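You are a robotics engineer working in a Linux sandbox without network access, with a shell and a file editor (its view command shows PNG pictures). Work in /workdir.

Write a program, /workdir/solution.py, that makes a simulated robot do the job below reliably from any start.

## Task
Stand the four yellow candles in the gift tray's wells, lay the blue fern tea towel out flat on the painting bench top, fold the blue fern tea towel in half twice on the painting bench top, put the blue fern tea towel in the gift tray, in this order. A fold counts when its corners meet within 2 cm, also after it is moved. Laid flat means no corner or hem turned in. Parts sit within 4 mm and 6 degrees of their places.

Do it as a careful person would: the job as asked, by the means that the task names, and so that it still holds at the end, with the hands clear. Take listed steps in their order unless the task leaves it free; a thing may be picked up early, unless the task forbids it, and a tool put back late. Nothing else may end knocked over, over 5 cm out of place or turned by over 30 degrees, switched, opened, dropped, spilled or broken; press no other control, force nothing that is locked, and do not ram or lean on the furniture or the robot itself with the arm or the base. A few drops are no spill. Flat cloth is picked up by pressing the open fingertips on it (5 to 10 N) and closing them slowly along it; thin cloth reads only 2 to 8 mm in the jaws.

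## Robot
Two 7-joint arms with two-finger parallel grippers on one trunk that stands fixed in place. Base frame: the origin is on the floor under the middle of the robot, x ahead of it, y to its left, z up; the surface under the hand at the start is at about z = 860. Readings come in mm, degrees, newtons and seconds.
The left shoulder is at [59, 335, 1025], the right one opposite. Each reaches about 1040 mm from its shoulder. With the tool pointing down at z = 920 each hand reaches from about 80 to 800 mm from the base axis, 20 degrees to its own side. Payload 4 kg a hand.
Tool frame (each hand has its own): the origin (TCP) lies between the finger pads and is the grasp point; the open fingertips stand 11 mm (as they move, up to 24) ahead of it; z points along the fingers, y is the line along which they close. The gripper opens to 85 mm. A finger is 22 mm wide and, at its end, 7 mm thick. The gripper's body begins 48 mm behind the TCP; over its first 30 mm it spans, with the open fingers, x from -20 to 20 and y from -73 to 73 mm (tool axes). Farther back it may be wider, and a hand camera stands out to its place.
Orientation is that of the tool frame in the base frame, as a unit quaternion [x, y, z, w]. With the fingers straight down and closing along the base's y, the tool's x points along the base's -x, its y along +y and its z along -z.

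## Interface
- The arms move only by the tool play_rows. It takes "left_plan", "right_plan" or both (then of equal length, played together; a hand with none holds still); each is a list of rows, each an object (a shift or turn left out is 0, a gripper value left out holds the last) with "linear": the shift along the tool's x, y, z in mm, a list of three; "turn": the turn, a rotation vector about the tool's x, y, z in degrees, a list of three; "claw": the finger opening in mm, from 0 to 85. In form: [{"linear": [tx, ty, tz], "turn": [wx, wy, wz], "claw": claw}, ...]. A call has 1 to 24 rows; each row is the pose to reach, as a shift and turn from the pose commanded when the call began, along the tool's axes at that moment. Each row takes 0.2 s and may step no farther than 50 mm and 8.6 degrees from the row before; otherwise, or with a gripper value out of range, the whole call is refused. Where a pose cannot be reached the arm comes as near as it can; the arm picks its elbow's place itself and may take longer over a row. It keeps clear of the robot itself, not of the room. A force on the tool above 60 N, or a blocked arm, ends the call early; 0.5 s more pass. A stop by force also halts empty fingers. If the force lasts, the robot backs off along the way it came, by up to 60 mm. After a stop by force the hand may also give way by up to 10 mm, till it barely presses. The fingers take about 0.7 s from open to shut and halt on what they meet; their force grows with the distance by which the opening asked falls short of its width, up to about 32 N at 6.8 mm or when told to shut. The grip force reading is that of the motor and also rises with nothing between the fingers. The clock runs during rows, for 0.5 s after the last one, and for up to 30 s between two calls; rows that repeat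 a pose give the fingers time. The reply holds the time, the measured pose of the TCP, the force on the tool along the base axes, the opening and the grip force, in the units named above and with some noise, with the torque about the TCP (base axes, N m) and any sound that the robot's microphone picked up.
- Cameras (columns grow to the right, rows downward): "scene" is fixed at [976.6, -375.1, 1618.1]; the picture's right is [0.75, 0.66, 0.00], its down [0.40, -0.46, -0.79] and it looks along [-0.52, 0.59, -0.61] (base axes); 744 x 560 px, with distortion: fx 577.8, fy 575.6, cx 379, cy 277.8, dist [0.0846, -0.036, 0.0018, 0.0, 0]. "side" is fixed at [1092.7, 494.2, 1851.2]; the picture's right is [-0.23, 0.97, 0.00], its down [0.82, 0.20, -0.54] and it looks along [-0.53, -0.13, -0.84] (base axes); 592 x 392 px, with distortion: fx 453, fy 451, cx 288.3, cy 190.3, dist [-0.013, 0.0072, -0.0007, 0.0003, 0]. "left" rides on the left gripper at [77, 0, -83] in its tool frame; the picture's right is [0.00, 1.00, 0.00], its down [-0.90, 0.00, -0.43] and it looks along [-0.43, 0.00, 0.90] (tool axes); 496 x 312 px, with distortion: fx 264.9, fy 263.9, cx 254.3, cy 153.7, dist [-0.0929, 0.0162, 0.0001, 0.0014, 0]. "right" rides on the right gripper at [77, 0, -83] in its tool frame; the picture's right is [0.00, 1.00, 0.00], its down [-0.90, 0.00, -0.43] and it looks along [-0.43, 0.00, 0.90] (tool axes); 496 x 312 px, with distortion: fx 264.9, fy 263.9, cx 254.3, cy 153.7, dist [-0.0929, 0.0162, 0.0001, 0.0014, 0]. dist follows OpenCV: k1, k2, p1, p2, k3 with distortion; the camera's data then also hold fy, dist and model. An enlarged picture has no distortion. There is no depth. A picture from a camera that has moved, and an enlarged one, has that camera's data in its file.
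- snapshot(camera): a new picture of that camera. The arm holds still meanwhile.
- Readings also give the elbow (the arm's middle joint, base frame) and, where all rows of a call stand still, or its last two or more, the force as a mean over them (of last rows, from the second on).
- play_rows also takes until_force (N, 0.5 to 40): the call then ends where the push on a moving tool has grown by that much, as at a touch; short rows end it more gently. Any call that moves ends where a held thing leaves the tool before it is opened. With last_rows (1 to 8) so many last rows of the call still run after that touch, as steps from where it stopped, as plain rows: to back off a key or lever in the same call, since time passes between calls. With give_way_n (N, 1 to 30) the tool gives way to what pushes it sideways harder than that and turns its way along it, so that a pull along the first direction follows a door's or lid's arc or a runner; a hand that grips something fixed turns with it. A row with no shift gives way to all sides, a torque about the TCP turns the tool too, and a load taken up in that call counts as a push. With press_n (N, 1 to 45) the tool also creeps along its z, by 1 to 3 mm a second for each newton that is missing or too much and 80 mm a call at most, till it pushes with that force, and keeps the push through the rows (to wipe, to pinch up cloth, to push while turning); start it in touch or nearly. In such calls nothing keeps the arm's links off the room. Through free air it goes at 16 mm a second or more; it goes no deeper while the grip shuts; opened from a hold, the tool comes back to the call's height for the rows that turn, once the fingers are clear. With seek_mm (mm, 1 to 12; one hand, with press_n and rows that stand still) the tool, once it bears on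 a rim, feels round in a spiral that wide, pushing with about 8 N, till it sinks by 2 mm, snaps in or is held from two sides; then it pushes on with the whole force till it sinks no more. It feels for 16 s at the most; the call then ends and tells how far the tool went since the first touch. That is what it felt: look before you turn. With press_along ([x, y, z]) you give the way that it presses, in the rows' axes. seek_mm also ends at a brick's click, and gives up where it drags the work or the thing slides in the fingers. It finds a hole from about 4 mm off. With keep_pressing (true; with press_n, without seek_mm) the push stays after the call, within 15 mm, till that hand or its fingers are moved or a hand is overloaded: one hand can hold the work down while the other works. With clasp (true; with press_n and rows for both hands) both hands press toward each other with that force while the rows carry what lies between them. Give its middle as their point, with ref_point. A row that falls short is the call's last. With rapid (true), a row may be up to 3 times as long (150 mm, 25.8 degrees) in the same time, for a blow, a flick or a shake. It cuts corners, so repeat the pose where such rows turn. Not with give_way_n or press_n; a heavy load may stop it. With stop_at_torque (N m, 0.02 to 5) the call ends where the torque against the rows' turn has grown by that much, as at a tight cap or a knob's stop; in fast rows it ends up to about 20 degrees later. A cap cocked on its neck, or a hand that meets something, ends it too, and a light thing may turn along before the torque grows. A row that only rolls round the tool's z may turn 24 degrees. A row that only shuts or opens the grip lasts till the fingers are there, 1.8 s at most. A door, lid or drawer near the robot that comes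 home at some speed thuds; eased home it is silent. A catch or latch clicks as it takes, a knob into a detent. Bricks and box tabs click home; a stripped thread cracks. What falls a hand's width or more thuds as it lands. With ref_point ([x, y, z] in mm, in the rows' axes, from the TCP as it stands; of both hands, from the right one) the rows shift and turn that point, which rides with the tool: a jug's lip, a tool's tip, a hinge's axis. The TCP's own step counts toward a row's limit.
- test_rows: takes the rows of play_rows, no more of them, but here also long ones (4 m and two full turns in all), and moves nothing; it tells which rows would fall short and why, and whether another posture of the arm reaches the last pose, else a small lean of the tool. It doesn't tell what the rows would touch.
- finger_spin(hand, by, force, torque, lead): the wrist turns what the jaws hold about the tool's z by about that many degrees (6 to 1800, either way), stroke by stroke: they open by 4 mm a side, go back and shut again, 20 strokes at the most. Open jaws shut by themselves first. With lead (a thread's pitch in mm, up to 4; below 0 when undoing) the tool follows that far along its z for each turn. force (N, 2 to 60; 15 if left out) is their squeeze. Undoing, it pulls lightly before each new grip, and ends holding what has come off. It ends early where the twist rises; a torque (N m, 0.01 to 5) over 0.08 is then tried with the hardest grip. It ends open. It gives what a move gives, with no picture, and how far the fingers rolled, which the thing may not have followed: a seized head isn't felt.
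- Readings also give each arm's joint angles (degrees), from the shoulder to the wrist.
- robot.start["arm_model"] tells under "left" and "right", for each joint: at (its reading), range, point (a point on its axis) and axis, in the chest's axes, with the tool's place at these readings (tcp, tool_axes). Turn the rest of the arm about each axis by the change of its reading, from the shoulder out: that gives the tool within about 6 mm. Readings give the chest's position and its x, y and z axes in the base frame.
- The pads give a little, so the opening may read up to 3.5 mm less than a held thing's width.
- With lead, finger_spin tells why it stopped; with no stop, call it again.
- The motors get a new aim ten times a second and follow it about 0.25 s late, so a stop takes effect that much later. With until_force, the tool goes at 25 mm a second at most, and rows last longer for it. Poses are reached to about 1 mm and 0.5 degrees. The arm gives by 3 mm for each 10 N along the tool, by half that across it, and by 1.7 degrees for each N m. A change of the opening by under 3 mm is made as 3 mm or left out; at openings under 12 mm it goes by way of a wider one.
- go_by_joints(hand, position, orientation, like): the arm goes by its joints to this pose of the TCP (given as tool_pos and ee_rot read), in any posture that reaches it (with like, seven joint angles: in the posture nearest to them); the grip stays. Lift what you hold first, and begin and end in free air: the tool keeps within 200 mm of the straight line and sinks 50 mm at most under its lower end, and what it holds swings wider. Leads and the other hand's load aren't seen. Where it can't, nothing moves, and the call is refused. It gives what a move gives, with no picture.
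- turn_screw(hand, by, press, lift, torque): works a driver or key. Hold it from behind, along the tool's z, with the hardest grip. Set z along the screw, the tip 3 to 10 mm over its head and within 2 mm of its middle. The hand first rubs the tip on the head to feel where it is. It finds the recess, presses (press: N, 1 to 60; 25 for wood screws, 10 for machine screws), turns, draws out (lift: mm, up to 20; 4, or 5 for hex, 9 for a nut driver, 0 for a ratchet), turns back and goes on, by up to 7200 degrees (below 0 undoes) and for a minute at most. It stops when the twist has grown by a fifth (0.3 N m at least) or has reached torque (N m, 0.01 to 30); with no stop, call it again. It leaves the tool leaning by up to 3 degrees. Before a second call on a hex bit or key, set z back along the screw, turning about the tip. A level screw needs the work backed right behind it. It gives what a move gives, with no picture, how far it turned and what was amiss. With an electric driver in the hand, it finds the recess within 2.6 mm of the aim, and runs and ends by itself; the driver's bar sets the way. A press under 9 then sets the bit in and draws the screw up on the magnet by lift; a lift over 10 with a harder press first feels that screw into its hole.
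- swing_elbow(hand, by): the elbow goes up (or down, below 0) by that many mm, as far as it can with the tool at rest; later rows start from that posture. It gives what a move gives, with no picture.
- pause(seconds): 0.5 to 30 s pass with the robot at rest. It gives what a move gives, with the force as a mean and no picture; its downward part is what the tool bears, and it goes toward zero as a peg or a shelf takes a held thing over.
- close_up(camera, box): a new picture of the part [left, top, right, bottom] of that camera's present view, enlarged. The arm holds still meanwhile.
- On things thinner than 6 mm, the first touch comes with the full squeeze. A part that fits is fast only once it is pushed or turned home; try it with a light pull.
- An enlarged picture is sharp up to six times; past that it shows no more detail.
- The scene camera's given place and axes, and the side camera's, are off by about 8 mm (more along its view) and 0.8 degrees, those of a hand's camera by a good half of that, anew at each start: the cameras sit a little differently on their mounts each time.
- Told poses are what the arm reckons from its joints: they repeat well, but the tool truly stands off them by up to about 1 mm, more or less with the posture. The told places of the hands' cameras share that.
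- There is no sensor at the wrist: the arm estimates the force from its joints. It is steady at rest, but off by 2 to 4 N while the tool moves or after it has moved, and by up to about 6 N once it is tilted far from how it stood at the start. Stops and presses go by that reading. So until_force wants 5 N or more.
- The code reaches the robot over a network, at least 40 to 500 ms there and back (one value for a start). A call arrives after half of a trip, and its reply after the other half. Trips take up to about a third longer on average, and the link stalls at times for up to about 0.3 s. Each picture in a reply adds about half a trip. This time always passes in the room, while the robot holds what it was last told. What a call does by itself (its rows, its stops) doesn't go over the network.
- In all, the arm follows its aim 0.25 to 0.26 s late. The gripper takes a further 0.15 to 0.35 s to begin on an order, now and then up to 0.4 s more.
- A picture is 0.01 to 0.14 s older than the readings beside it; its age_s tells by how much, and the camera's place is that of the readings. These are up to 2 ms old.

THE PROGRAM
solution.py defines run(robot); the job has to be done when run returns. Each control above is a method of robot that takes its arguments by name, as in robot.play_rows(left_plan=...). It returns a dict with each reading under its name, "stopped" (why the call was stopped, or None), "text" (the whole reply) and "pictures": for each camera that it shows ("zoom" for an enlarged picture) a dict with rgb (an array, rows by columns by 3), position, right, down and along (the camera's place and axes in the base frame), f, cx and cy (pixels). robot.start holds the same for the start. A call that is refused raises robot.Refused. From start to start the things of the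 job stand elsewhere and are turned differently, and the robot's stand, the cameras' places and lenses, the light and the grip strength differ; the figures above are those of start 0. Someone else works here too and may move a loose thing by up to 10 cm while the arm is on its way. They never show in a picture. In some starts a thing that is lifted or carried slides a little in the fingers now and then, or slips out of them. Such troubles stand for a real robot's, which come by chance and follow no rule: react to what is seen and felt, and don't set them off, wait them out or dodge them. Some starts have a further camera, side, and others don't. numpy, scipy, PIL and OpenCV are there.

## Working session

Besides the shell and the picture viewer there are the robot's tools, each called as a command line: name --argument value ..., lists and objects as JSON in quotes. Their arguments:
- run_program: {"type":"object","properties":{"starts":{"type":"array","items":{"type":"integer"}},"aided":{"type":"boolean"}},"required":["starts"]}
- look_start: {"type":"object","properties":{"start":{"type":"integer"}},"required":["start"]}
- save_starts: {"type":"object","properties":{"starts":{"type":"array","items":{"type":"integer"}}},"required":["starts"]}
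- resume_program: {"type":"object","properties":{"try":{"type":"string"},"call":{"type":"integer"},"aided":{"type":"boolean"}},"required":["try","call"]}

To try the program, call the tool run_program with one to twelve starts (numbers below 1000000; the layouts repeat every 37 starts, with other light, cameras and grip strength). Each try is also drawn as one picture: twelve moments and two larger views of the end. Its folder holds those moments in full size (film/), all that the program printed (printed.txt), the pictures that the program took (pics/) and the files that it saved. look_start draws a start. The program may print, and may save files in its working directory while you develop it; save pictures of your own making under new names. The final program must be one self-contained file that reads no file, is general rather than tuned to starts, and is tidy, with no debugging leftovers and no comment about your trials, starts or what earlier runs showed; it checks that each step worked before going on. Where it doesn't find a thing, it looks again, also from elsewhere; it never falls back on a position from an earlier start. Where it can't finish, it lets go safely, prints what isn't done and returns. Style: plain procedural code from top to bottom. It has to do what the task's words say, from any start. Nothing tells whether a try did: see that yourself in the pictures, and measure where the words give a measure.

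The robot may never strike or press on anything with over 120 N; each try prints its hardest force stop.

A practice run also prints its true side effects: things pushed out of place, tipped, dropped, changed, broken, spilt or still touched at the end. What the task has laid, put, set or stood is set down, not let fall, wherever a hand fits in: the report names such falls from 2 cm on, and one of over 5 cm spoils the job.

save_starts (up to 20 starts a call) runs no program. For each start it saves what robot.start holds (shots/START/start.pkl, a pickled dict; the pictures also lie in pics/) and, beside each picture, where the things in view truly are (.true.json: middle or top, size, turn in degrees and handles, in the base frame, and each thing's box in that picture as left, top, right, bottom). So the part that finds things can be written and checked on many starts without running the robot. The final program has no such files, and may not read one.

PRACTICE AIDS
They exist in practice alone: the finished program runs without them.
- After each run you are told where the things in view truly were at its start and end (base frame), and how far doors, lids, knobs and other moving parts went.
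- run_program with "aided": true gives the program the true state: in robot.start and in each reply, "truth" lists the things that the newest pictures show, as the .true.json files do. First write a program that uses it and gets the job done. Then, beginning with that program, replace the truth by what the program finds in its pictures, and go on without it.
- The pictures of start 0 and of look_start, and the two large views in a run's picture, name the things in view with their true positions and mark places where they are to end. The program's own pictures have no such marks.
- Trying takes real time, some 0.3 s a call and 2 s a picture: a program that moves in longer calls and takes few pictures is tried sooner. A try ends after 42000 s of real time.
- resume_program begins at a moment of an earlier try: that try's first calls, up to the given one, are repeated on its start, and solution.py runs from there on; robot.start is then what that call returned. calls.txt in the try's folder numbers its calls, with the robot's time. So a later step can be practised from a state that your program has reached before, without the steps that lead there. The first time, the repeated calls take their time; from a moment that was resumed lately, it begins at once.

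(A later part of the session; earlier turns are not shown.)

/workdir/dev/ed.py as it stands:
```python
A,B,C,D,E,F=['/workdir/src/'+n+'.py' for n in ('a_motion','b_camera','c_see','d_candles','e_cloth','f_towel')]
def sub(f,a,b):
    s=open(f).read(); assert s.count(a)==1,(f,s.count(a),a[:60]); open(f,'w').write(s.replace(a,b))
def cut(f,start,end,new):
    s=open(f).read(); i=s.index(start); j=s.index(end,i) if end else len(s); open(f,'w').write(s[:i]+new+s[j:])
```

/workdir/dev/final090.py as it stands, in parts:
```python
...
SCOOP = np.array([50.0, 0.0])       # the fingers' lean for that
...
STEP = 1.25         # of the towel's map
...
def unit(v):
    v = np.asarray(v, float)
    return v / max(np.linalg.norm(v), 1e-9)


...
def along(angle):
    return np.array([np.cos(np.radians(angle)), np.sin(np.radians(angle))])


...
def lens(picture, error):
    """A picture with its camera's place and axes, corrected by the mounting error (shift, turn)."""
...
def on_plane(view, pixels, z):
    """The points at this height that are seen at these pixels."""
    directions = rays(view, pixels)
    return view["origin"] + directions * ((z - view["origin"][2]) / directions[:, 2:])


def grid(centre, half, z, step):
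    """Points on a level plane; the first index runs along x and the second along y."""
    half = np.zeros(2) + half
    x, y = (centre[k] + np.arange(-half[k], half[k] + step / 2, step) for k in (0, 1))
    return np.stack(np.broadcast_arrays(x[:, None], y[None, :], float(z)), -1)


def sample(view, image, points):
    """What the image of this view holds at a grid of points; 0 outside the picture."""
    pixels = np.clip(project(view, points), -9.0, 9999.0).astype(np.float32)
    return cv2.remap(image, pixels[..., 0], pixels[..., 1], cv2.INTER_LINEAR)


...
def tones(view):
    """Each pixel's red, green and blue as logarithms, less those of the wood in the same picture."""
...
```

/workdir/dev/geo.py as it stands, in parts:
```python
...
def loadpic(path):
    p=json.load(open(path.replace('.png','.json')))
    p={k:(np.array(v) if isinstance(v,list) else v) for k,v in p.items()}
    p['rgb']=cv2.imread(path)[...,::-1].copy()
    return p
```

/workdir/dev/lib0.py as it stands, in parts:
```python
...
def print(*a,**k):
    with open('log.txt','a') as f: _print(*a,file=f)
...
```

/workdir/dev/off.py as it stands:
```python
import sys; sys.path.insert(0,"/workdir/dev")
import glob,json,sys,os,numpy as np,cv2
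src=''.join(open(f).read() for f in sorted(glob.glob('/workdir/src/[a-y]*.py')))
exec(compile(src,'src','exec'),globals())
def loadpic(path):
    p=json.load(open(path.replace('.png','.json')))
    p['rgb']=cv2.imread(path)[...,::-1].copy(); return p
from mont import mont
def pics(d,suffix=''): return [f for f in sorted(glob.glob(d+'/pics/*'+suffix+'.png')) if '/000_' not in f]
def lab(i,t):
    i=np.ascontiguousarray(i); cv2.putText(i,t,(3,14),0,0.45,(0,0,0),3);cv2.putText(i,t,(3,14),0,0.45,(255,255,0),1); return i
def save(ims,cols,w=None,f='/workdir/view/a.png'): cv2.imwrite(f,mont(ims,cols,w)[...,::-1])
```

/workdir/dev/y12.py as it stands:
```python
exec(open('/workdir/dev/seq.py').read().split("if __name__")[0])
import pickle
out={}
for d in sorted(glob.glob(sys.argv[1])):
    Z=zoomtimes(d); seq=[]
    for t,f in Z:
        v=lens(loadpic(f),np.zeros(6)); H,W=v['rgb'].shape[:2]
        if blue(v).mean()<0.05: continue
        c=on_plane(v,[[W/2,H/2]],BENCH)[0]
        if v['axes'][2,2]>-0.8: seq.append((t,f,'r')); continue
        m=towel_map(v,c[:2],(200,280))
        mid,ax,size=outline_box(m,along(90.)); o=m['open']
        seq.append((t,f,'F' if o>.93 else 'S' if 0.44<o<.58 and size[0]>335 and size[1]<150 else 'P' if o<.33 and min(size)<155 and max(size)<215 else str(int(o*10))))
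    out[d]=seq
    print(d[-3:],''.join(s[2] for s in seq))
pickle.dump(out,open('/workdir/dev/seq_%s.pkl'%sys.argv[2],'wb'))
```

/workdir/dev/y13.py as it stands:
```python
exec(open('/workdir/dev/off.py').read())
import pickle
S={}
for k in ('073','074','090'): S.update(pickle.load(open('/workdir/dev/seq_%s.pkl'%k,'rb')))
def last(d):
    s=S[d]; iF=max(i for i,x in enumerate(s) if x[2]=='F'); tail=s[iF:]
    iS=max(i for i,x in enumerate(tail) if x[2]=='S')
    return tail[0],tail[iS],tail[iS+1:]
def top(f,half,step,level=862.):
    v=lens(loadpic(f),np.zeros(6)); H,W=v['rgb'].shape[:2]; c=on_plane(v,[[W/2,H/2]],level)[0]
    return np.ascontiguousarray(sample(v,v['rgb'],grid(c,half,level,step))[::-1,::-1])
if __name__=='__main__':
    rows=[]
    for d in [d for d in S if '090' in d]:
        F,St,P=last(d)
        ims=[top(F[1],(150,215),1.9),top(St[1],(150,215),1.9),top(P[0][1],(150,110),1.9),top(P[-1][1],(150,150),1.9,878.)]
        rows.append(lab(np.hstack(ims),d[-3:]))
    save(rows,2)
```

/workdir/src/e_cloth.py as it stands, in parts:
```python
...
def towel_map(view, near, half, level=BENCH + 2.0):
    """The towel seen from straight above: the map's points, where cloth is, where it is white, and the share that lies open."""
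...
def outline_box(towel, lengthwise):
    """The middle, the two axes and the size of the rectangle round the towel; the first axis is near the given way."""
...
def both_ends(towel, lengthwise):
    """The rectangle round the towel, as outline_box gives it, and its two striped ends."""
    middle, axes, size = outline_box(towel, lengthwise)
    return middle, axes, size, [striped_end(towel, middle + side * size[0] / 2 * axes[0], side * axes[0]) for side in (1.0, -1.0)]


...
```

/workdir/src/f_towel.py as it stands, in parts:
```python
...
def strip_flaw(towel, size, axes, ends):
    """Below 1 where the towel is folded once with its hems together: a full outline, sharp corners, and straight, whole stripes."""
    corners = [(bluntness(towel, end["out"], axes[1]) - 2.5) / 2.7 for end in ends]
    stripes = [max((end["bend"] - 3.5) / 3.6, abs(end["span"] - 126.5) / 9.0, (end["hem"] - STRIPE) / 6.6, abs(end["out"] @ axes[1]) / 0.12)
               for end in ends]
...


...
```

```bash
cd /workdir && python3 - <<'EOF'
exec(open('/workdir/dev/ed.py').read())
sub(A,"PATIENCE = 5000.0","PATIENCE = 6200.0")
EOF
python3 dev/smoke4.py; cat src/[a-y]*.py > solution.py && python3 -c "import solution" && diff dev/final090.py solution.py; awk 'length>140' solution.py | wc -l; grep -nE "open\(|truth|imwrite|pickle" solution.py; cp solution.py dev/final091.py
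```

```text
The towel is folded; its corners seem 11 mm apart and 8 mm high.
Folding again: the towel is in the tray, with its corners about 19 mm apart.
222 respread
The towel is folded; its corners seem 12 mm apart and 8 mm high.
The towel is in the tray; its corners seem 11 mm apart.
226 end 610
Beginning the second fold again: the pleat does not hold both layers
Spreading the towel again: its hems do not lie together.
222 respread
Beginning the second fold again: the pleat does not hold both layers
Spreading the towel again: its hems do not lie together.
222 respread
38c38
< PATIENCE = 5000.0       # seconds, after which the towel is not spread anew
---
> PATIENCE = 6200.0       # seconds, after which the towel is not spread anew
996a997,1004
> def bluntness(towel, out, side):
>     """How much of its tip the outline's corner between these two ways lacks, as where a layer is turned under."""
>     cloth = towel["points"][towel["cloth"]] @ np.array([out, unit(side - (side @ out) * out)]).T
>     for axis in (0, 1):
>         cloth = cloth[cloth[:, axis] > cloth[:, axis].max() - 40.0]
>     return (cloth.max(0).sum() - cloth.sum(1).max()) / np.sqrt(2.0)
> 
> 
1654c1662,1663
<     """Below 1 where the towel is folded once with its hems together: a full outline, and a straight, whole stripe at each end."""
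---
>     """Below 1 where the towel is folded once with its hems together: a full outline, sharp corners, and straight, whole stripes."""
>     corners = [(bluntness(towel, end["out"], axes[1]) - 2.5) / 2.7 for end in ends]
1657c1666
<     return max(abs(size[0] - TOWEL_LENGTH) / 14.0, (unfilled(towel, size) - 0.02) / 0.078, *stripes)
---
>     return max(abs(size[0] - TOWEL_LENGTH) / 14.0, (unfilled(towel, size) - 0.02) / 0.078, *corners, *stripes)
1696c1705
<             print("Spreading the towel again: its first fold is not true (%.2f)." % strip_flaw(towel, size, axes, ends))
---
>             print("Spreading the towel again: its hems do not lie together.")
0
```

run_program --starts '[333,334,336,341,349,354,359,363,365,369]' --aided false

```text
start 333: the program ran to its end; ended at 1196 s after 475 calls; force stops 0; side effects: none; picture: runs/091_start333/film.png
truly, at the start (base frame, mm): beeswax votive middle [327.0, 510.0, 878.0], turned 180.0 degrees; beeswax votive middle [416.0, 607.0, 898.0], turned -109.0 degrees; beeswax votive middle [465.0, 499.0, 877.0], turned -6.0 degrees; beeswax votive middle [542.0, 595.0, 898.0], turned -90.0 degrees; blue fern tea towel middle [425.0, 0.0, 880.0], its own corners [[314.0, -100.0, 863.0], [456.0, -58.0, 861.0], [541.0, 36.0, 868.0], [397.0, 70.0, 861.0]], 30% lying open; painting bench top top [740.0, 650.0, 860.0], turned -90.0 degrees; gift tray top [445.0, 797.0, 872.0], turned -90.0 degrees; gift parts board middle [445.0, 730.0, 864.0], turned -90.0 degrees; gift tray middle [445.0, 770.0, 881.0], turned -90.0 degrees; wooden palette middle [680.0, -30.0, 862.0], turned -86.0 degrees
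truly, at the end (base frame, mm): beeswax votive middle [475.0, 677.0, 902.0], turned -57.0 degrees; beeswax votive middle [415.0, 676.0, 902.0], turned -109.0 degrees; beeswax votive middle [357.0, 676.0, 902.0], turned 42.0 degrees; beeswax votive middle [531.0, 676.0, 902.0], turned -90.0 degrees; blue fern tea towel middle [445.0, 795.0, 876.0], its own corners [[351.0, 740.0, 876.0], [357.0, 740.0, 873.0], [356.0, 736.0, 885.0], [350.0, 738.0, 878.0]], 27% lying open; painting bench top top [740.0, 650.0, 860.0], turned -90.0 degrees; gift tray top [445.0, 797.0, 872.0], turned -90.0 degrees; gift tray middle [445.0, 770.0, 881.0], turned -90.0 degrees; gift parts board middle [445.0, 730.0, 864.0], turned -90.0 degrees
truly, parts that move: brush spinner crank turns from 0 (shut) to 360 (open) degrees: -0 at the start, -0 to -0 on the way, -0 at the end; brush spinner chuck turns from 0 (shut) to 360 (open) degrees: -0 at the start, -0 to -0 on the way, -0 at the end
Spreading the towel again: its hems do not lie together.
Spreading the towel again: its hems do not lie together.
Spreading the towel again: stopped in row 3 (left hand): the held thing left the tool; the commanded pose is now the measured one
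The towel is folded; its corners seem 15 mm apart and 10 mm high.
The towel is in the tray; its corners seem 12 mm apart.

start 334: the program ran to its end; ended at 793 s after 350 calls; force stops 0; side effects: none; picture: runs/091_start334/film.png
truly, at the start (base frame, mm): beeswax votive middle [398.0, -155.0, 898.0], turned -90.0 degrees; beeswax votive middle [461.0, -189.0, 898.0], turned 91.0 degrees; beeswax votive middle [527.0, -155.0, 898.0], turned -90.0 degrees; beeswax votive middle [598.0, -247.0, 877.0], turned 6.0 degrees; blue fern tea towel middle [489.0, -724.0, 879.0], its own corners [[371.0, -814.0, 862.0], [522.0, -775.0, 861.0], [619.0, -722.0, 861.0], [423.0, -664.0, 863.0]], 32% lying open; painting bench top top [790.0, -100.0, 860.0], turned -90.0 degrees; gift tray top [495.0, 47.0, 872.0], turned -90.0 degrees; gift tray middle [495.0, 20.0, 881.0], turned -90.0 degrees; gift parts board middle [495.0, -20.0, 864.0], turned -90.0 degrees; wide priming brush middle [761.0, 100.0, 866.0], turned -92.0 degrees
truly, at the end (base frame, mm): beeswax votive middle [408.0, -73.0, 902.0], turned -90.0 degrees; beeswax votive middle [467.0, -73.0, 902.0], turned 96.0 degrees; beeswax votive middle [525.0, -73.0, 902.0], turned -90.0 degrees; beeswax votive middle [582.0, -73.0, 902.0], turned 119.0 degrees; blue fern tea towel middle [484.0, 41.0, 878.0], its own corners [[394.0, -15.0, 875.0], [397.0, -13.0, 873.0], [392.0, -12.0, 881.0], [392.0, 1.0, 877.0]], 26% lying open; painting bench top top [790.0, -100.0, 860.0], turned -90.0 degrees; gift tray top [495.0, 47.0, 872.0], turned -90.0 degrees; gift tray middle [495.0, 20.0, 881.0], turned -90.0 degrees; gift parts board middle [495.0, -20.0, 864.0], turned -90.0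 degrees
Beginning a candle again: stopped in row 5 (right hand): the held thing left the tool; the commanded pose is now the measured one
The towel is folded; its corners seem 15 mm apart and 8 mm high.
The towel is in the tray; its corners seem 12 mm apart.

start 336: the program ran to its end; ended at 3231 s after 1393 calls; force stops 0; side effects: none; picture: runs/091_start336/film.png
truly, at the start (base frame, mm): beeswax votive middle [424.0, -195.0, 877.0], turned 179.0 degrees; beeswax votive middle [484.0, -117.0, 898.0], turned 124.0 degrees; beeswax votive middle [577.0, -105.0, 898.0], turned -90.0 degrees; beeswax votive middle [720.0, -121.0, 877.0], turned 87.0 degrees; blue fern tea towel middle [535.0, -701.0, 879.0], its own corners [[470.0, -791.0, 865.0], [549.0, -733.0, 861.0], [615.0, -731.0, 862.0], [501.0, -623.0, 861.0]], 26% lying open; painting bench top top [840.0, -50.0, 860.0], turned -90.0 degrees; gift tray top [545.0, 97.0, 872.0], turned -90.0 degrees; gift tray middle [545.0, 70.0, 881.0], turned -90.0 degrees; gift parts board middle [545.0, 30.0, 864.0], turned -90.0 degrees
truly, at the end (base frame, mm): beeswax votive middle [627.0, -25.0, 902.0], turned -159.0 degrees; beeswax votive middle [570.0, -25.0, 902.0], turned 132.0 degrees; beeswax votive middle [511.0, -24.0, 902.0], turned -11.0 degrees; beeswax votive middle [453.0, -24.0, 902.0], turned 165.0 degrees; blue fern tea towel middle [541.0, 95.0, 876.0], its own corners [[448.0, 33.0, 892.0], [460.0, 55.0, 877.0], [456.0, 36.0, 873.0], [462.0, 34.0, 873.0]], 26% lying open; painting bench top top [840.0, -50.0, 860.0], turned -90.0 degrees; gift tray top [541.0, 95.0, 872.0], turned -91.0 degrees; gift tray middle [541.0, 68.0, 881.0], turned -91.0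 degrees; gift parts board middle [545.0, 30.0, 864.0], turned -90.0 degrees
Beginning a candle again: stopped in row 6 (right hand): the held thing left the tool; the commanded pose is now the measured one
Beginning a candle again: the candle does not go into its well
Beginning a candle again: stopped in row 9 (right hand): the held thing left the tool; the commanded pose is now the measured one
Beginning a candle again: stopped in row 9 (right hand): the held thing left the tool; the commanded pose is now the measured one
Beginning a candle again: stopped in row 5 (right hand): the held thing left the tool; the commanded pose is now the measured one
Folding again: the towel is folded, with its corners about 27 mm apart.
Spreading the towel again: its hems do not lie together.
Beginning the second fold again: the pleat does not hold both layers
Spreading the towel again: its hems do not lie together.
Spreading the towel again: stopped in row 12 (left hand): the held thing left the tool; the commanded pose is now the measured one
Spreading the towel again: stopped in row 3 (left hand): the held thing left the tool; the commanded pose is now the measured one
The towel is folded; its corners seem 13 mm apart and 12 mm high.
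The towel is in the tray; its corners seem 15 mm apart.

start 341: the program ran to its end; ended at 510 s after 258 calls; force stops 0; side effects: none; picture: runs/091_start341/film.png
truly, at the start (base frame, mm): beeswax votive middle [524.0, 128.0, 898.0], turned 101.0 degrees; beeswax votive middle [714.0, 154.0, 898.0], turned -85.0 degrees; beeswax votive middle [586.0, 136.0, 898.0], turned -40.0 degrees; beeswax votive middle [708.0, 50.0, 877.0], turned 3.0 degrees; blue fern tea towel middle [592.0, -386.0, 876.0], its own corners [[543.0, -487.0, 875.0], [620.0, -446.0, 861.0], [735.0, -353.0, 861.0], [503.0, -295.0, 866.0]], 33% lying open; painting bench top top [890.0, 200.0, 860.0], turned -90.0 degrees; gift tray top [595.0, 347.0, 872.0], turned -90.0 degrees; gift parts board middle [595.0, 280.0, 864.0], turned -90.0 degrees; gift tray middle [595.0, 320.0, 881.0], turned -90.0 degrees
truly, at the end (base frame, mm): beeswax votive middle [509.0, 226.0, 902.0], turned 100.0 degrees; beeswax votive middle [683.0, 228.0, 902.0], turned -84.0 degrees; beeswax votive middle [567.0, 226.0, 902.0], turned -43.0 degrees; beeswax votive middle [624.0, 227.0, 902.0], turned 115.0 degrees; blue fern tea towel middle [592.0, 347.0, 876.0], its own corners [[507.0, 282.0, 873.0], [510.0, 278.0, 873.0], [505.0, 280.0, 876.0], [511.0, 282.0, 879.0]], 26% lying open; painting bench top top [890.0, 200.0, 860.0], turned -90.0 degrees; gift tray top [595.0, 347.0, 872.0], turned -90.0 degrees; gift tray middle [595.0, 320.0, 881.0], turned -90.0 degrees; gift parts board middle [595.0, 280.0, 864.0], turned -90.0 degrees
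The towel is folded; its corners seem 12 mm apart and 8 mm high.
The towel is in the tray; its corners seem 12 mm apart.

start 349: the program ran to its end; ended at 1399 s after 582 calls; force stops 0; side effects: none; picture: runs/091_start349/film.png
truly, at the start (base frame, mm): beeswax votive middle [395.0, -35.0, 878.0], turned 0.0 degrees; beeswax votive middle [463.0, 45.0, 898.0], turned -90.0 degrees; beeswax votive middle [527.0, 45.0, 898.0], turned -90.0 degrees; beeswax votive middle [577.0, -51.0, 877.0], turned 0.0 degrees; blue fern tea towel middle [490.0, -502.0, 878.0], its own corners [[389.0, -597.0, 862.0], [533.0, -528.0, 861.0], [612.0, -437.0, 861.0], [389.0, -469.0, 861.0]], 31% lying open; painting bench top top [790.0, 100.0, 860.0], turned -90.0 degrees; gift tray top [495.0, 247.0, 872.0], turned -90.0 degrees; gift parts board middle [495.0, 180.0, 864.0], turned -90.0 degrees; gift tray middle [495.0, 220.0, 881.0], turned -90.0 degrees; wide priming brush middle [761.0, 300.0, 866.0], turned -92.0 degrees
truly, at the end (base frame, mm): beeswax votive middle [582.0, 129.0, 902.0], turned 23.0 degrees; beeswax votive middle [466.0, 129.0, 902.0], turned -90.0 degrees; beeswax votive middle [523.0, 129.0, 902.0], turned -89.0 degrees; beeswax votive middle [406.0, 129.0, 902.0], turned 124.0 degrees; blue fern tea towel middle [495.0, 241.0, 876.0], its own corners [[401.0, 188.0, 876.0], [403.0, 187.0, 874.0], [407.0, 181.0, 890.0], [404.0, 183.0, 874.0]], 26% lying open; painting bench top top [790.0, 100.0, 860.0], turned -90.0 degrees; gift tray top [494.0, 248.0, 872.0], turned -90.0 degrees; gift tray middle [494.0, 221.0, 881.0], turned -90.0 degrees; gift parts board middle [495.0, 180.0, 864.0], turned -90.0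 degrees
Beginning a candle again: stopped in row 9 (left hand): the held thing left the tool; the commanded pose is now the measured one
Beginning a candle again: stopped in row 8 (left hand): the held thing left the tool; the commanded pose is now the measured one
Folding again: the towel is folded, with its corners about 17 mm apart.
Folding again: the towel is folded, with its corners about 17 mm apart.
The towel is folded; its corners seem 13 mm apart and 10 mm high.
The towel is in the tray; its corners seem 12 mm apart.

start 354: the program ran to its end; ended at 5192 s after 1944 calls; force stops 0; side effects: none; picture: runs/091_start354/film.png
truly, at the start (base frame, mm): beeswax votive middle [379.0, 348.0, 898.0], turned -177.0 degrees; beeswax votive middle [462.0, 345.0, 898.0], turned -90.0 degrees; beeswax votive middle [527.0, 345.0, 898.0], turned -90.0 degrees; beeswax votive middle [603.0, 342.0, 898.0], turned -123.0 degrees; blue fern tea towel middle [482.0, -242.0, 879.0], its own corners [[366.0, -335.0, 863.0], [508.0, -308.0, 861.0], [597.0, -255.0, 861.0], [415.0, -184.0, 861.0]], 30% lying open; painting bench top top [790.0, 400.0, 860.0], turned -90.0 degrees; gift tray top [495.0, 547.0, 872.0], turned -90.0 degrees; gift parts board middle [495.0, 480.0, 864.0], turned -90.0 degrees; gift tray middle [495.0, 520.0, 881.0], turned -90.0 degrees
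truly, at the end (base frame, mm): beeswax votive middle [408.0, 429.0, 902.0], turned -173.0 degrees; beeswax votive middle [465.0, 429.0, 902.0], turned -85.0 degrees; beeswax votive middle [524.0, 427.0, 902.0], turned -90.0 degrees; beeswax votive middle [583.0, 428.0, 902.0], turned -123.0 degrees; blue fern tea towel middle [496.0, 552.0, 876.0], its own corners [[405.0, 486.0, 875.0], [408.0, 484.0, 885.0], [415.0, 494.0, 873.0], [411.0, 495.0, 876.0]], 27% lying open; painting bench top top [790.0, 400.0, 860.0], turned -90.0 degrees; gift tray top [495.0, 548.0, 872.0], turned -90.0 degrees; gift tray middle [495.0, 521.0, 881.0], turned -90.0 degrees; gift parts board middle [495.0, 480.0, 864.0], turned -90.0 degrees
truly, parts that move: brush spinner crank turns from 0 (shut) to 360 (open) degrees: -0 at the start, -0 to -0 on the way, -0 at the end
Spreading the towel again: the cloth is not in the fingers
Spreading the towel again: its hems do not lie together.
Spreading the towel again: its hems do not lie together.
Spreading the towel again: its hems do not lie together.
Beginning the second fold again: the pleat does not hold both layers
Spreading the towel again: its hems do not lie together.
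Beginning the second fold again: the pleat does not hold both layers
Spreading the towel again: its hems do not lie together.
Beginning the second fold again: the pleat does not hold both layers
Spreading the towel again: its hems do not lie together.
Taking up the towel again: stopped in row 12 (right hand): the held thing left the tool; the commanded pose is now the measured one
Folding again: the towel is folded, with its corners about 22 mm apart.
Spreading the towel again: stopped in row 4 (left hand): the held thing left the tool; the commanded pose is now the measured one
Spreading the towel again: its hems do not lie together.
Beginning the second fold again: the pleat does not hold both layers
Spreading the towel again: its hems do not lie together.
The towel is folded; its corners seem 14 mm apart and 12 mm high.
The towel is in the tray; its corners seem 13 mm apart.

start 359: the program ran to its end; ended at 985 s after 393 calls; force stops 0; side effects: none; picture: runs/091_start359/film.png
truly, at the start (base frame, mm): beeswax votive middle [347.0, 595.0, 898.0], turned -90.0 degrees; beeswax votive middle [412.0, 595.0, 898.0], turned -90.0 degrees; beeswax votive middle [484.0, 579.0, 898.0], turned -146.0 degrees; beeswax votive middle [549.0, 509.0, 877.0], turned -1.0 degrees; blue fern tea towel middle [438.0, 52.0, 883.0], its own corners [[333.0, -46.0, 865.0], [484.0, 9.0, 861.0], [558.0, 103.0, 862.0], [364.0, 72.0, 861.0]], 26% lying open; painting bench top top [740.0, 650.0, 860.0], turned -90.0 degrees; gift tray top [445.0, 797.0, 872.0], turned -90.0 degrees; gift parts board middle [445.0, 730.0, 864.0], turned -90.0 degrees; gift tray middle [445.0, 770.0, 881.0], turned -90.0 degrees; wooden palette middle [680.0, -30.0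, 862.0], turned -86.0 degrees; glass muller middle [730.0, 150.0, 910.0], turned 90.0 degrees
truly, at the end (base frame, mm): beeswax votive middle [360.0, 676.0, 902.0], turned -95.0 degrees; beeswax votive middle [418.0, 676.0, 902.0], turned -98.0 degrees; beeswax votive middle [474.0, 676.0, 902.0], turned -151.0 degrees; beeswax votive middle [533.0, 676.0, 902.0], turned 149.0 degrees; blue fern tea towel middle [455.0, 794.0, 876.0], its own corners [[364.0, 739.0, 881.0], [363.0, 737.0, 877.0], [364.0, 735.0, 876.0], [368.0, 740.0, 874.0]], 25% lying open; painting bench top top [740.0, 650.0, 860.0], turned -90.0 degrees; gift tray top [445.0, 797.0, 872.0], turned -90.0 degrees; gift tray middle [445.0, 770.0, 881.0], turned -90.0 degrees; gift parts board middle [445.0, 730.0, 864.0], turned -90.0 degrees
truly, parts that move: painting bench top far right drawer slides from 0 (shut) to 601 (open) mm: 0 at the start, 0 to 0 on the way, 0 at the end; brush spinner crank turns from 0 (shut) to 360 (open) degrees: -0 at the start, -0 to -0 on the way, -0 at the end; brush spinner chuck turns from 0 (shut) to 360 (open) degrees: -0 at the start, -0 to -0 on the way, -0 at the end
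Folding again: the towel is folded, with its corners about 30 mm apart.
The towel is folded; its corners seem 11 mm apart and 12 mm high.
The towel is in the tray; its corners seem 12 mm apart.

start 363: the program ran to its end; ended at 2595 s after 935 calls; force stops 0; side effects: none; picture: runs/091_start363/film.png
truly, at the start (base frame, mm): beeswax votive middle [383.0, 259.0, 877.0], turned -1.0 degrees; beeswax votive middle [455.0, 323.0, 898.0], turned 15.0 degrees; beeswax votive middle [527.0, 345.0, 898.0], turned -90.0 degrees; beeswax votive middle [593.0, 358.0, 898.0], turned -130.0 degrees; blue fern tea towel middle [495.0, -189.0, 880.0], its own corners [[381.0, -266.0, 863.0], [534.0, -228.0, 861.0], [616.0, -169.0, 862.0], [405.0, -155.0, 861.0]], 27% lying open; painting bench top top [790.0, 400.0, 860.0], turned -90.0 degrees; gift tray top [495.0, 547.0, 872.0], turned -90.0 degrees; gift tray middle [495.0, 520.0, 881.0], turned -90.0 degrees; gift parts board middle [495.0, 480.0, 864.0], turned -90.0 degrees
truly, at the end (base frame, mm): beeswax votive middle [409.0, 429.0, 902.0], turned 162.0 degrees; beeswax votive middle [466.0, 429.0, 902.0], turned 16.0 degrees; beeswax votive middle [525.0, 429.0, 902.0], turned -90.0 degrees; beeswax votive middle [583.0, 429.0, 902.0], turned -130.0 degrees; blue fern tea towel middle [499.0, 548.0, 877.0], its own corners [[407.0, 492.0, 873.0], [409.0, 492.0, 877.0], [415.0, 485.0, 891.0], [417.0, 486.0, 891.0]], 26% lying open; painting bench top top [790.0, 400.0, 860.0], turned -90.0 degrees; gift tray top [495.0, 548.0, 872.0], turned -90.0 degrees; gift tray middle [495.0, 521.0, 881.0], turned -90.0 degrees; gift parts board middle [495.0, 480.0, 864.0], turned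 -90.0 degrees
truly, parts that move: brush spinner crank turns from 0 (shut) to 360 (open) degrees: -0 at the start, -0 to -0 on the way, -0 at the end
Spreading the towel again: its hems do not lie together.
Spreading the towel again: its hems do not lie together.
Spreading the towel again: stopped in row 4 (left hand): the held thing left the tool; the commanded pose is now the measured one
Spreading the towel again: its hems do not lie together.
Spreading the towel again: its hems do not lie together.
Folding again: the towel is folded, with its corners about 18 mm apart.
The towel is folded; its corners seem 15 mm apart and 14 mm high.
The towel is in the tray; its corners seem 13 mm apart.

start 365: the program ran to its end; ended at 1553 s after 656 calls; force stops 0; side effects: none; picture: runs/091_start365/film.png
truly, at the start (base frame, mm): beeswax votive middle [421.0, 309.0, 898.0], turned 58.0 degrees; beeswax votive middle [513.0, 295.0, 898.0], turned -90.0 degrees; beeswax votive middle [577.0, 295.0, 898.0], turned -90.0 degrees; beeswax votive middle [642.0, 295.0, 898.0], turned -90.0 degrees; blue fern tea towel middle [538.0, -281.0, 877.0], its own corners [[464.0, -372.0, 863.0], [582.0, -339.0, 861.0], [641.0, -303.0, 870.0], [527.0, -194.0, 864.0]], 24% lying open; painting bench top top [840.0, 350.0, 860.0], turned -90.0 degrees; gift tray top [545.0, 497.0, 872.0], turned -90.0 degrees; gift parts board middle [545.0, 430.0, 864.0], turned -90.0 degrees; gift tray middle [545.0, 470.0, 881.0], turned -90.0 degrees; glass muller middle [830.0, -150.0, 910.0], turned 90.0 degrees
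truly, at the end (base frame, mm): beeswax votive middle [459.0, 376.0, 902.0], turned 58.0 degrees; beeswax votive middle [517.0, 377.0, 902.0], turned -89.0 degrees; beeswax votive middle [576.0, 378.0, 902.0], turned -90.0 degrees; beeswax votive middle [633.0, 377.0, 902.0], turned -90.0 degrees; blue fern tea towel middle [545.0, 488.0, 876.0], its own corners [[458.0, 431.0, 882.0], [457.0, 426.0, 876.0], [454.0, 427.0, 875.0], [453.0, 431.0, 873.0]], 27% lying open; painting bench top top [840.0, 350.0, 860.0], turned -90.0 degrees; gift tray top [545.0, 497.0, 872.0], turned -90.0 degrees; gift tray middle [545.0, 470.0, 881.0], turned -90.0 degrees; gift parts board middle [545.0, 430.0, 864.0], turned -90.0 degrees
Spreading the towel again: its hems do not lie together.
Folding again: the towel is folded, with its corners about 20 mm apart.
The towel is folded; its corners seem 17 mm apart and 13 mm high.
Folding again: the towel is in the tray, with its corners about 25 mm apart.
The towel is folded; its corners seem 10 mm apart and 12 mm high.
The towel is in the tray; its corners seem 12 mm apart.

start 369: the program ran to its end; ended at 583 s after 265 calls; force stops 0; side effects: none; picture: runs/091_start369/film.png
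truly, at the start (base frame, mm): beeswax votive middle [398.0, 245.0, 898.0], turned -90.0 degrees; beeswax votive middle [470.0, 163.0, 877.0], turned 177.0 degrees; beeswax votive middle [527.0, 245.0, 898.0], turned -90.0 degrees; beeswax votive middle [592.0, 245.0, 898.0], turned -90.0 degrees; blue fern tea towel middle [486.0, -249.0, 882.0], its own corners [[425.0, -345.0, 890.0], [509.0, -279.0, 861.0], [570.0, -260.0, 897.0], [411.0, -228.0, 861.0]], 22% lying open; painting bench top top [790.0, 300.0, 860.0], turned -90.0 degrees; gift tray top [495.0, 447.0, 872.0], turned -90.0 degrees; gift tray middle [495.0, 420.0, 881.0], turned -90.0 degrees; gift parts board middle [495.0, 380.0, 864.0], turned -90.0 degrees; wide priming brush middle [761.0, 500.0, 866.0], turned -92.0 degrees
truly, at the end (base frame, mm): beeswax votive middle [409.0, 326.0, 902.0], turned -90.0 degrees; beeswax votive middle [467.0, 327.0, 902.0], turned -91.0 degrees; beeswax votive middle [524.0, 326.0, 902.0], turned -90.0 degrees; beeswax votive middle [582.0, 327.0, 902.0], turned -90.0 degrees; blue fern tea towel middle [495.0, 444.0, 876.0], its own corners [[407.0, 392.0, 879.0], [404.0, 385.0, 877.0], [406.0, 383.0, 876.0], [405.0, 384.0, 874.0]], 26% lying open; painting bench top top [790.0, 300.0, 860.0], turned -90.0 degrees; gift tray top [495.0, 447.0, 872.0], turned -90.0 degrees; gift tray middle [495.0, 420.0, 881.0], turned -90.0 degrees; gift parts board middle [495.0, 380.0, 864.0], turned -90.0 degrees
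The towel is folded; its corners seem 11 mm apart and 11 mm high.
The towel is in the tray; its corners seem 11 mm apart.
```

```bash
cd /workdir; cmp solution.py dev/final091.py && echo same; cat > dev/res091.py <<'EOF'
import numpy as np
from itertools import combinations
R={333:([[351,740,876],[357,740,873],[356,736,885],[350,738,878]],(445,795),(445,797)),
334:([[394,-15,875],[397,-13,873],[392,-12,881],[392,1,877]],(484,41),(495,47)),
336:([[448,33,892],[460,55,877],[456,36,873],[462,34,873]],(541,95),(541,95)),
341:([[507,282,873],[510,278,873],[505,280,876],[511,282,879]],(592,347),(595,347)),
349:([[401,188,876],[403,187,874],[407,181,890],[404,183,874]],(495,241),(494,248)),
354:([[405,486,875],[408,484,885],[415,494,873],[411,495,876]],(496,552),(495,548)),
359:([[364,739,881],[363,737,877],[364,735,876],[368,740,874]],(455,794),(445,797)),
363:([[407,492,873],[409,492,877],[415,485,891],[417,486,891]],(499,548),(495,548)),
365:([[458,431,882],[457,426,876],[454,427,875],[453,431,873]],(545,488),(545,497)),
369:([[407,392,879],[404,385,877],[406,383,876],[405,384,874]],(495,444),(495,447))}
for n,(q,m,t) in R.items():
    q=np.array(q,float)
    print(n,'3D %.1f'%max(np.linalg.norm(a-b) for a,b in combinations(q,2)),'plan %.1f'%max(np.linalg.norm((a-b)[:2]) for a,b in combinations(q,2)),'towel off %.0f'%np.linalg.norm(np.subtract(m,t)))
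EOF
python3 dev/res091.py
```

```text
same
333 3D 12.7 plan 7.3 towel off 2
334 3D 16.2 plan 16.1 towel off 13
336 3D 29.2 plan 25.1 towel off 0
341 3D 7.3 plan 6.3 towel off 3
349 3D 17.5 plan 9.2 towel off 7
354 3D 17.1 plan 12.8 towel off 4
359 3D 8.1 plan 6.4 towel off 10
363 3D 21.4 plan 11.7 towel off 4
365 3D 10.3 plan 6.4 towel off 9
369 3D 9.6 plan 9.1 towel off 3
```

```bash
cd /workdir && python3 dev/y12.py 'runs/091_*' 091 && sed -i "s/('073','074','090')/('073','074','090','091')/" dev/y13.py && cat > /tmp/t.py <<'EOF'
exec(open('/workdir/dev/y13.py').read().split("if __name__")[0])
rows=[]
for n in (336,363,349,354,334,341):
    d='runs/091_start%d'%n
    F,St,P=last(d)
    v=lens(loadpic(St[1]),np.zeros(6)); H,W=v['rgb'].shape[:2]; c=on_plane(v,[[W/2,H/2]],863.)[0]
    m=towel_map(v,c[:2],(200,260),863.); mid,ax,size=outline_box(m,along(90.))
    ims=[]
    for s in (1,-1):
        cor=mid+s*(size[0]/2-25)*ax[0]+(size[1]/2-25)*ax[1]
        ims.append(np.ascontiguousarray(sample(v,v['rgb'],grid(cor,(45,45),863.,.4))[::-1,::-1]))
    h=ims[0].shape[0]
    for p in P:
        im=loadpic(p[1])['rgb']; ims.append(cv2.resize(im,(int(im.shape[1]*h/im.shape[0]),h)))
    row=np.hstack(ims); out=np.zeros((h,1800,3),np.uint8); out[:,:row.shape[1]]=row[:,:1800]
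    rows.append(lab(out,str(n)))
save(rows,1)
EOF
python3 /tmp/t.py
```

```text
333 258FrFrFrS556FrS556FrFFrFrFrSPrPP
334 35558FFr85S57FrSPrPP
336 25459FFFFrFFrFFFFFrSPPS9FFFFrS6654655S5766558FFFrSS624S458894454345589FFFFr94468FFFrFFFrFr9FrFFFFrFrSPrPP
341 38FFFrFrSPrPPP
349 26FFrFrSPP4S67FrFFFrSPP4357FrFrFFrSPrPPP
354 357677455789FrS5788FFFFFr4368FFFFrFFFFFrFrS56646FFFFFFFFFFFrSS554S45558FFrSS56649FFFFFrSS3432233S58FrSPPPPPPPP4455S32346589442579FFFrS5FFFrSS9FFFrSPrPP
359 25FFFrSPPPPPPP445FFrSPrPP
363 2579FFFrFrS566558Fr446358Fr446FFFrFFrFrFFr43SS5FrFrFFrSPPS54S5436FFrSPrPP
365 2543455FFFFFFrS98FFrFrSPP36FrSPrPPPP58FrFFFFrSPrPP
369 P5444358FrSPrPP
```

View /workdir/view/a.png

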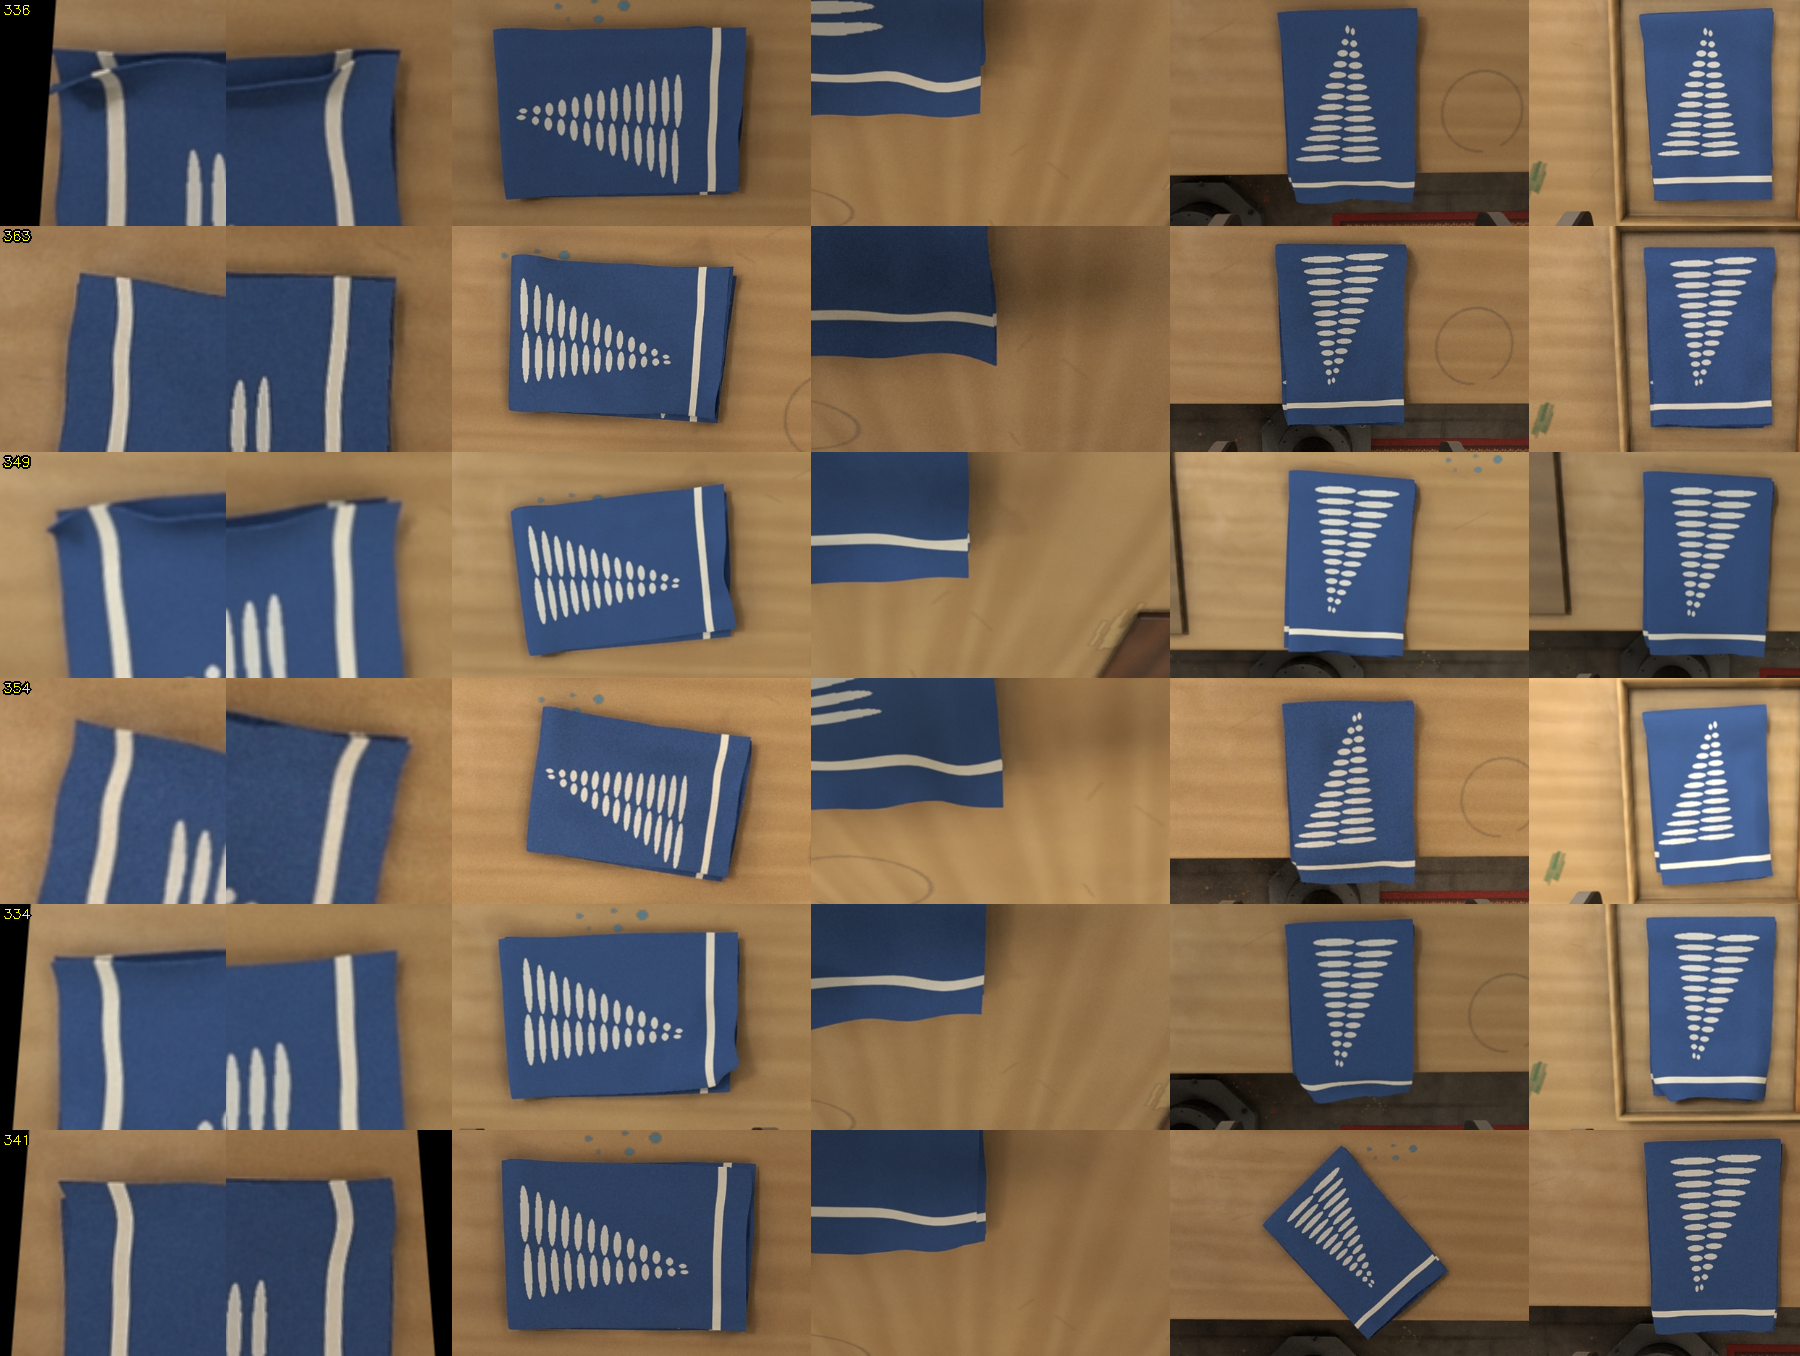

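```bash
cd /workdir && grep -n -A14 "^def tones" src/*.py | cut -c1-170; cat > dev/y16.py <<'EOF'
exec(open('/workdir/dev/y13.py').read().split("if __name__")[0])
from multiprocessing import Pool
def one(job):
    d,i=job; s=S[d]; j=i
    while j<len(s) and s[j][2]=='S' and j-i<3: j+=1
    f=s[j-1][1] if j<len(s) and s[j][2]=='P' else s[i][1]
    v=lens(loadpic(f),np.zeros(6)); H,W=v['rgb'].shape[:2]; c=on_plane(v,[[W/2,H/2]],863.)[0]
    m=towel_map(v,c[:2],(130,240),863.); mid,ax,size,ends=both_ends(m,along(90.))
    b=sample(v,tones(v)[2]+3.,np.dstack([m['points'],np.full(m['cloth'].shape,863.)]))
    dark=m['cloth']&(b<np.median(b[m['cloth']])-0.42)
    out=[]
    for k,e in enumerate(ends):
        side=unit(ax[1]-(ax[1]@e['out'])*e['out']); A=np.array([e['out'],side]).T
        cl=m['points'][m['cloth']]@A; cl=cl[cl[:,0]>cl[:,0].max()-40]; top=cl.max(0); dk=top-m['points'][dark]@A
        n=np.sum((dk[:,0]>3)&(dk[:,0]<40)&(dk[:,1]>11)&(dk[:,1]<40))*STEP**2
        cor=e['place']-22*e['out']+42*side
        im=np.ascontiguousarray(sample(v,v['rgb'],grid(cor,(36,36),863.,.6))[::-1,::-1])
        out.append(dict(d=d,n=n,im=im,flaw=strip_flaw(m,size,ax,ends),last=not any(x[2]=='F' for x in s[j:])))
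    return out
jobs=[(d,i) for d,s in S.items() for i in range(2,len(s)) if s[i][2]=='S' and s[i-1][2]=='r' and s[i-2][2]=='F']
if __name__=='__main__':
    R=sum(Pool(2).map(one,jobs),[]); ok=[r for r in R if r['flaw']<1.5 or r['last']]; ok.sort(key=lambda r:-r['n']); print(len(R),len(ok))
    save([lab(r['im'].copy(),'%s %.0f%s'%(r['d'][-3:],r['n'],'*'*r['last'])) for r in ok[:48]],12)
EOF
python3 dev/y16.py
```

```text
src/c_see.py:4:def tones(view):
src/c_see.py-5-    """Each pixel's red, green and blue as logarithms, less those of the wood in the same picture."""
src/c_see.py-6-    colour = np.log(cv2.GaussianBlur(view["rgb"].astype(np.float32), (0, 0), 0.6) + 8.0)
src/c_see.py-7-    warmth = colour[..., 0] - colour[..., 2]
src/c_see.py-8-    wood = (warmth > 0.35) & (warmth < 1.0) & (colour[..., 0] > 4.5) & (colour[..., 0] - colour[..., 1] < 0.45)
src/c_see.py-9-    usual = np.median(colour[wood], 0) if wood.sum() > 500 else np.log([188.0, 150.0, 100.0])
src/c_see.py-10-    return np.moveaxis(colour - usual.astype(np.float32), -1, 0)
src/c_see.py-11-
src/c_see.py-12-
src/c_see.py-13-def yellow(view):
src/c_see.py-14-    red, green, cool = tones(view)
src/c_see.py-15-    return ((green - cool > 0.33) & (red - green < 0.2) & (red > -1.1)).astype(np.float32)
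src/c_see.py-16-
src/c_see.py-17-
src/c_see.py-18-def blue(view):
298 240
```

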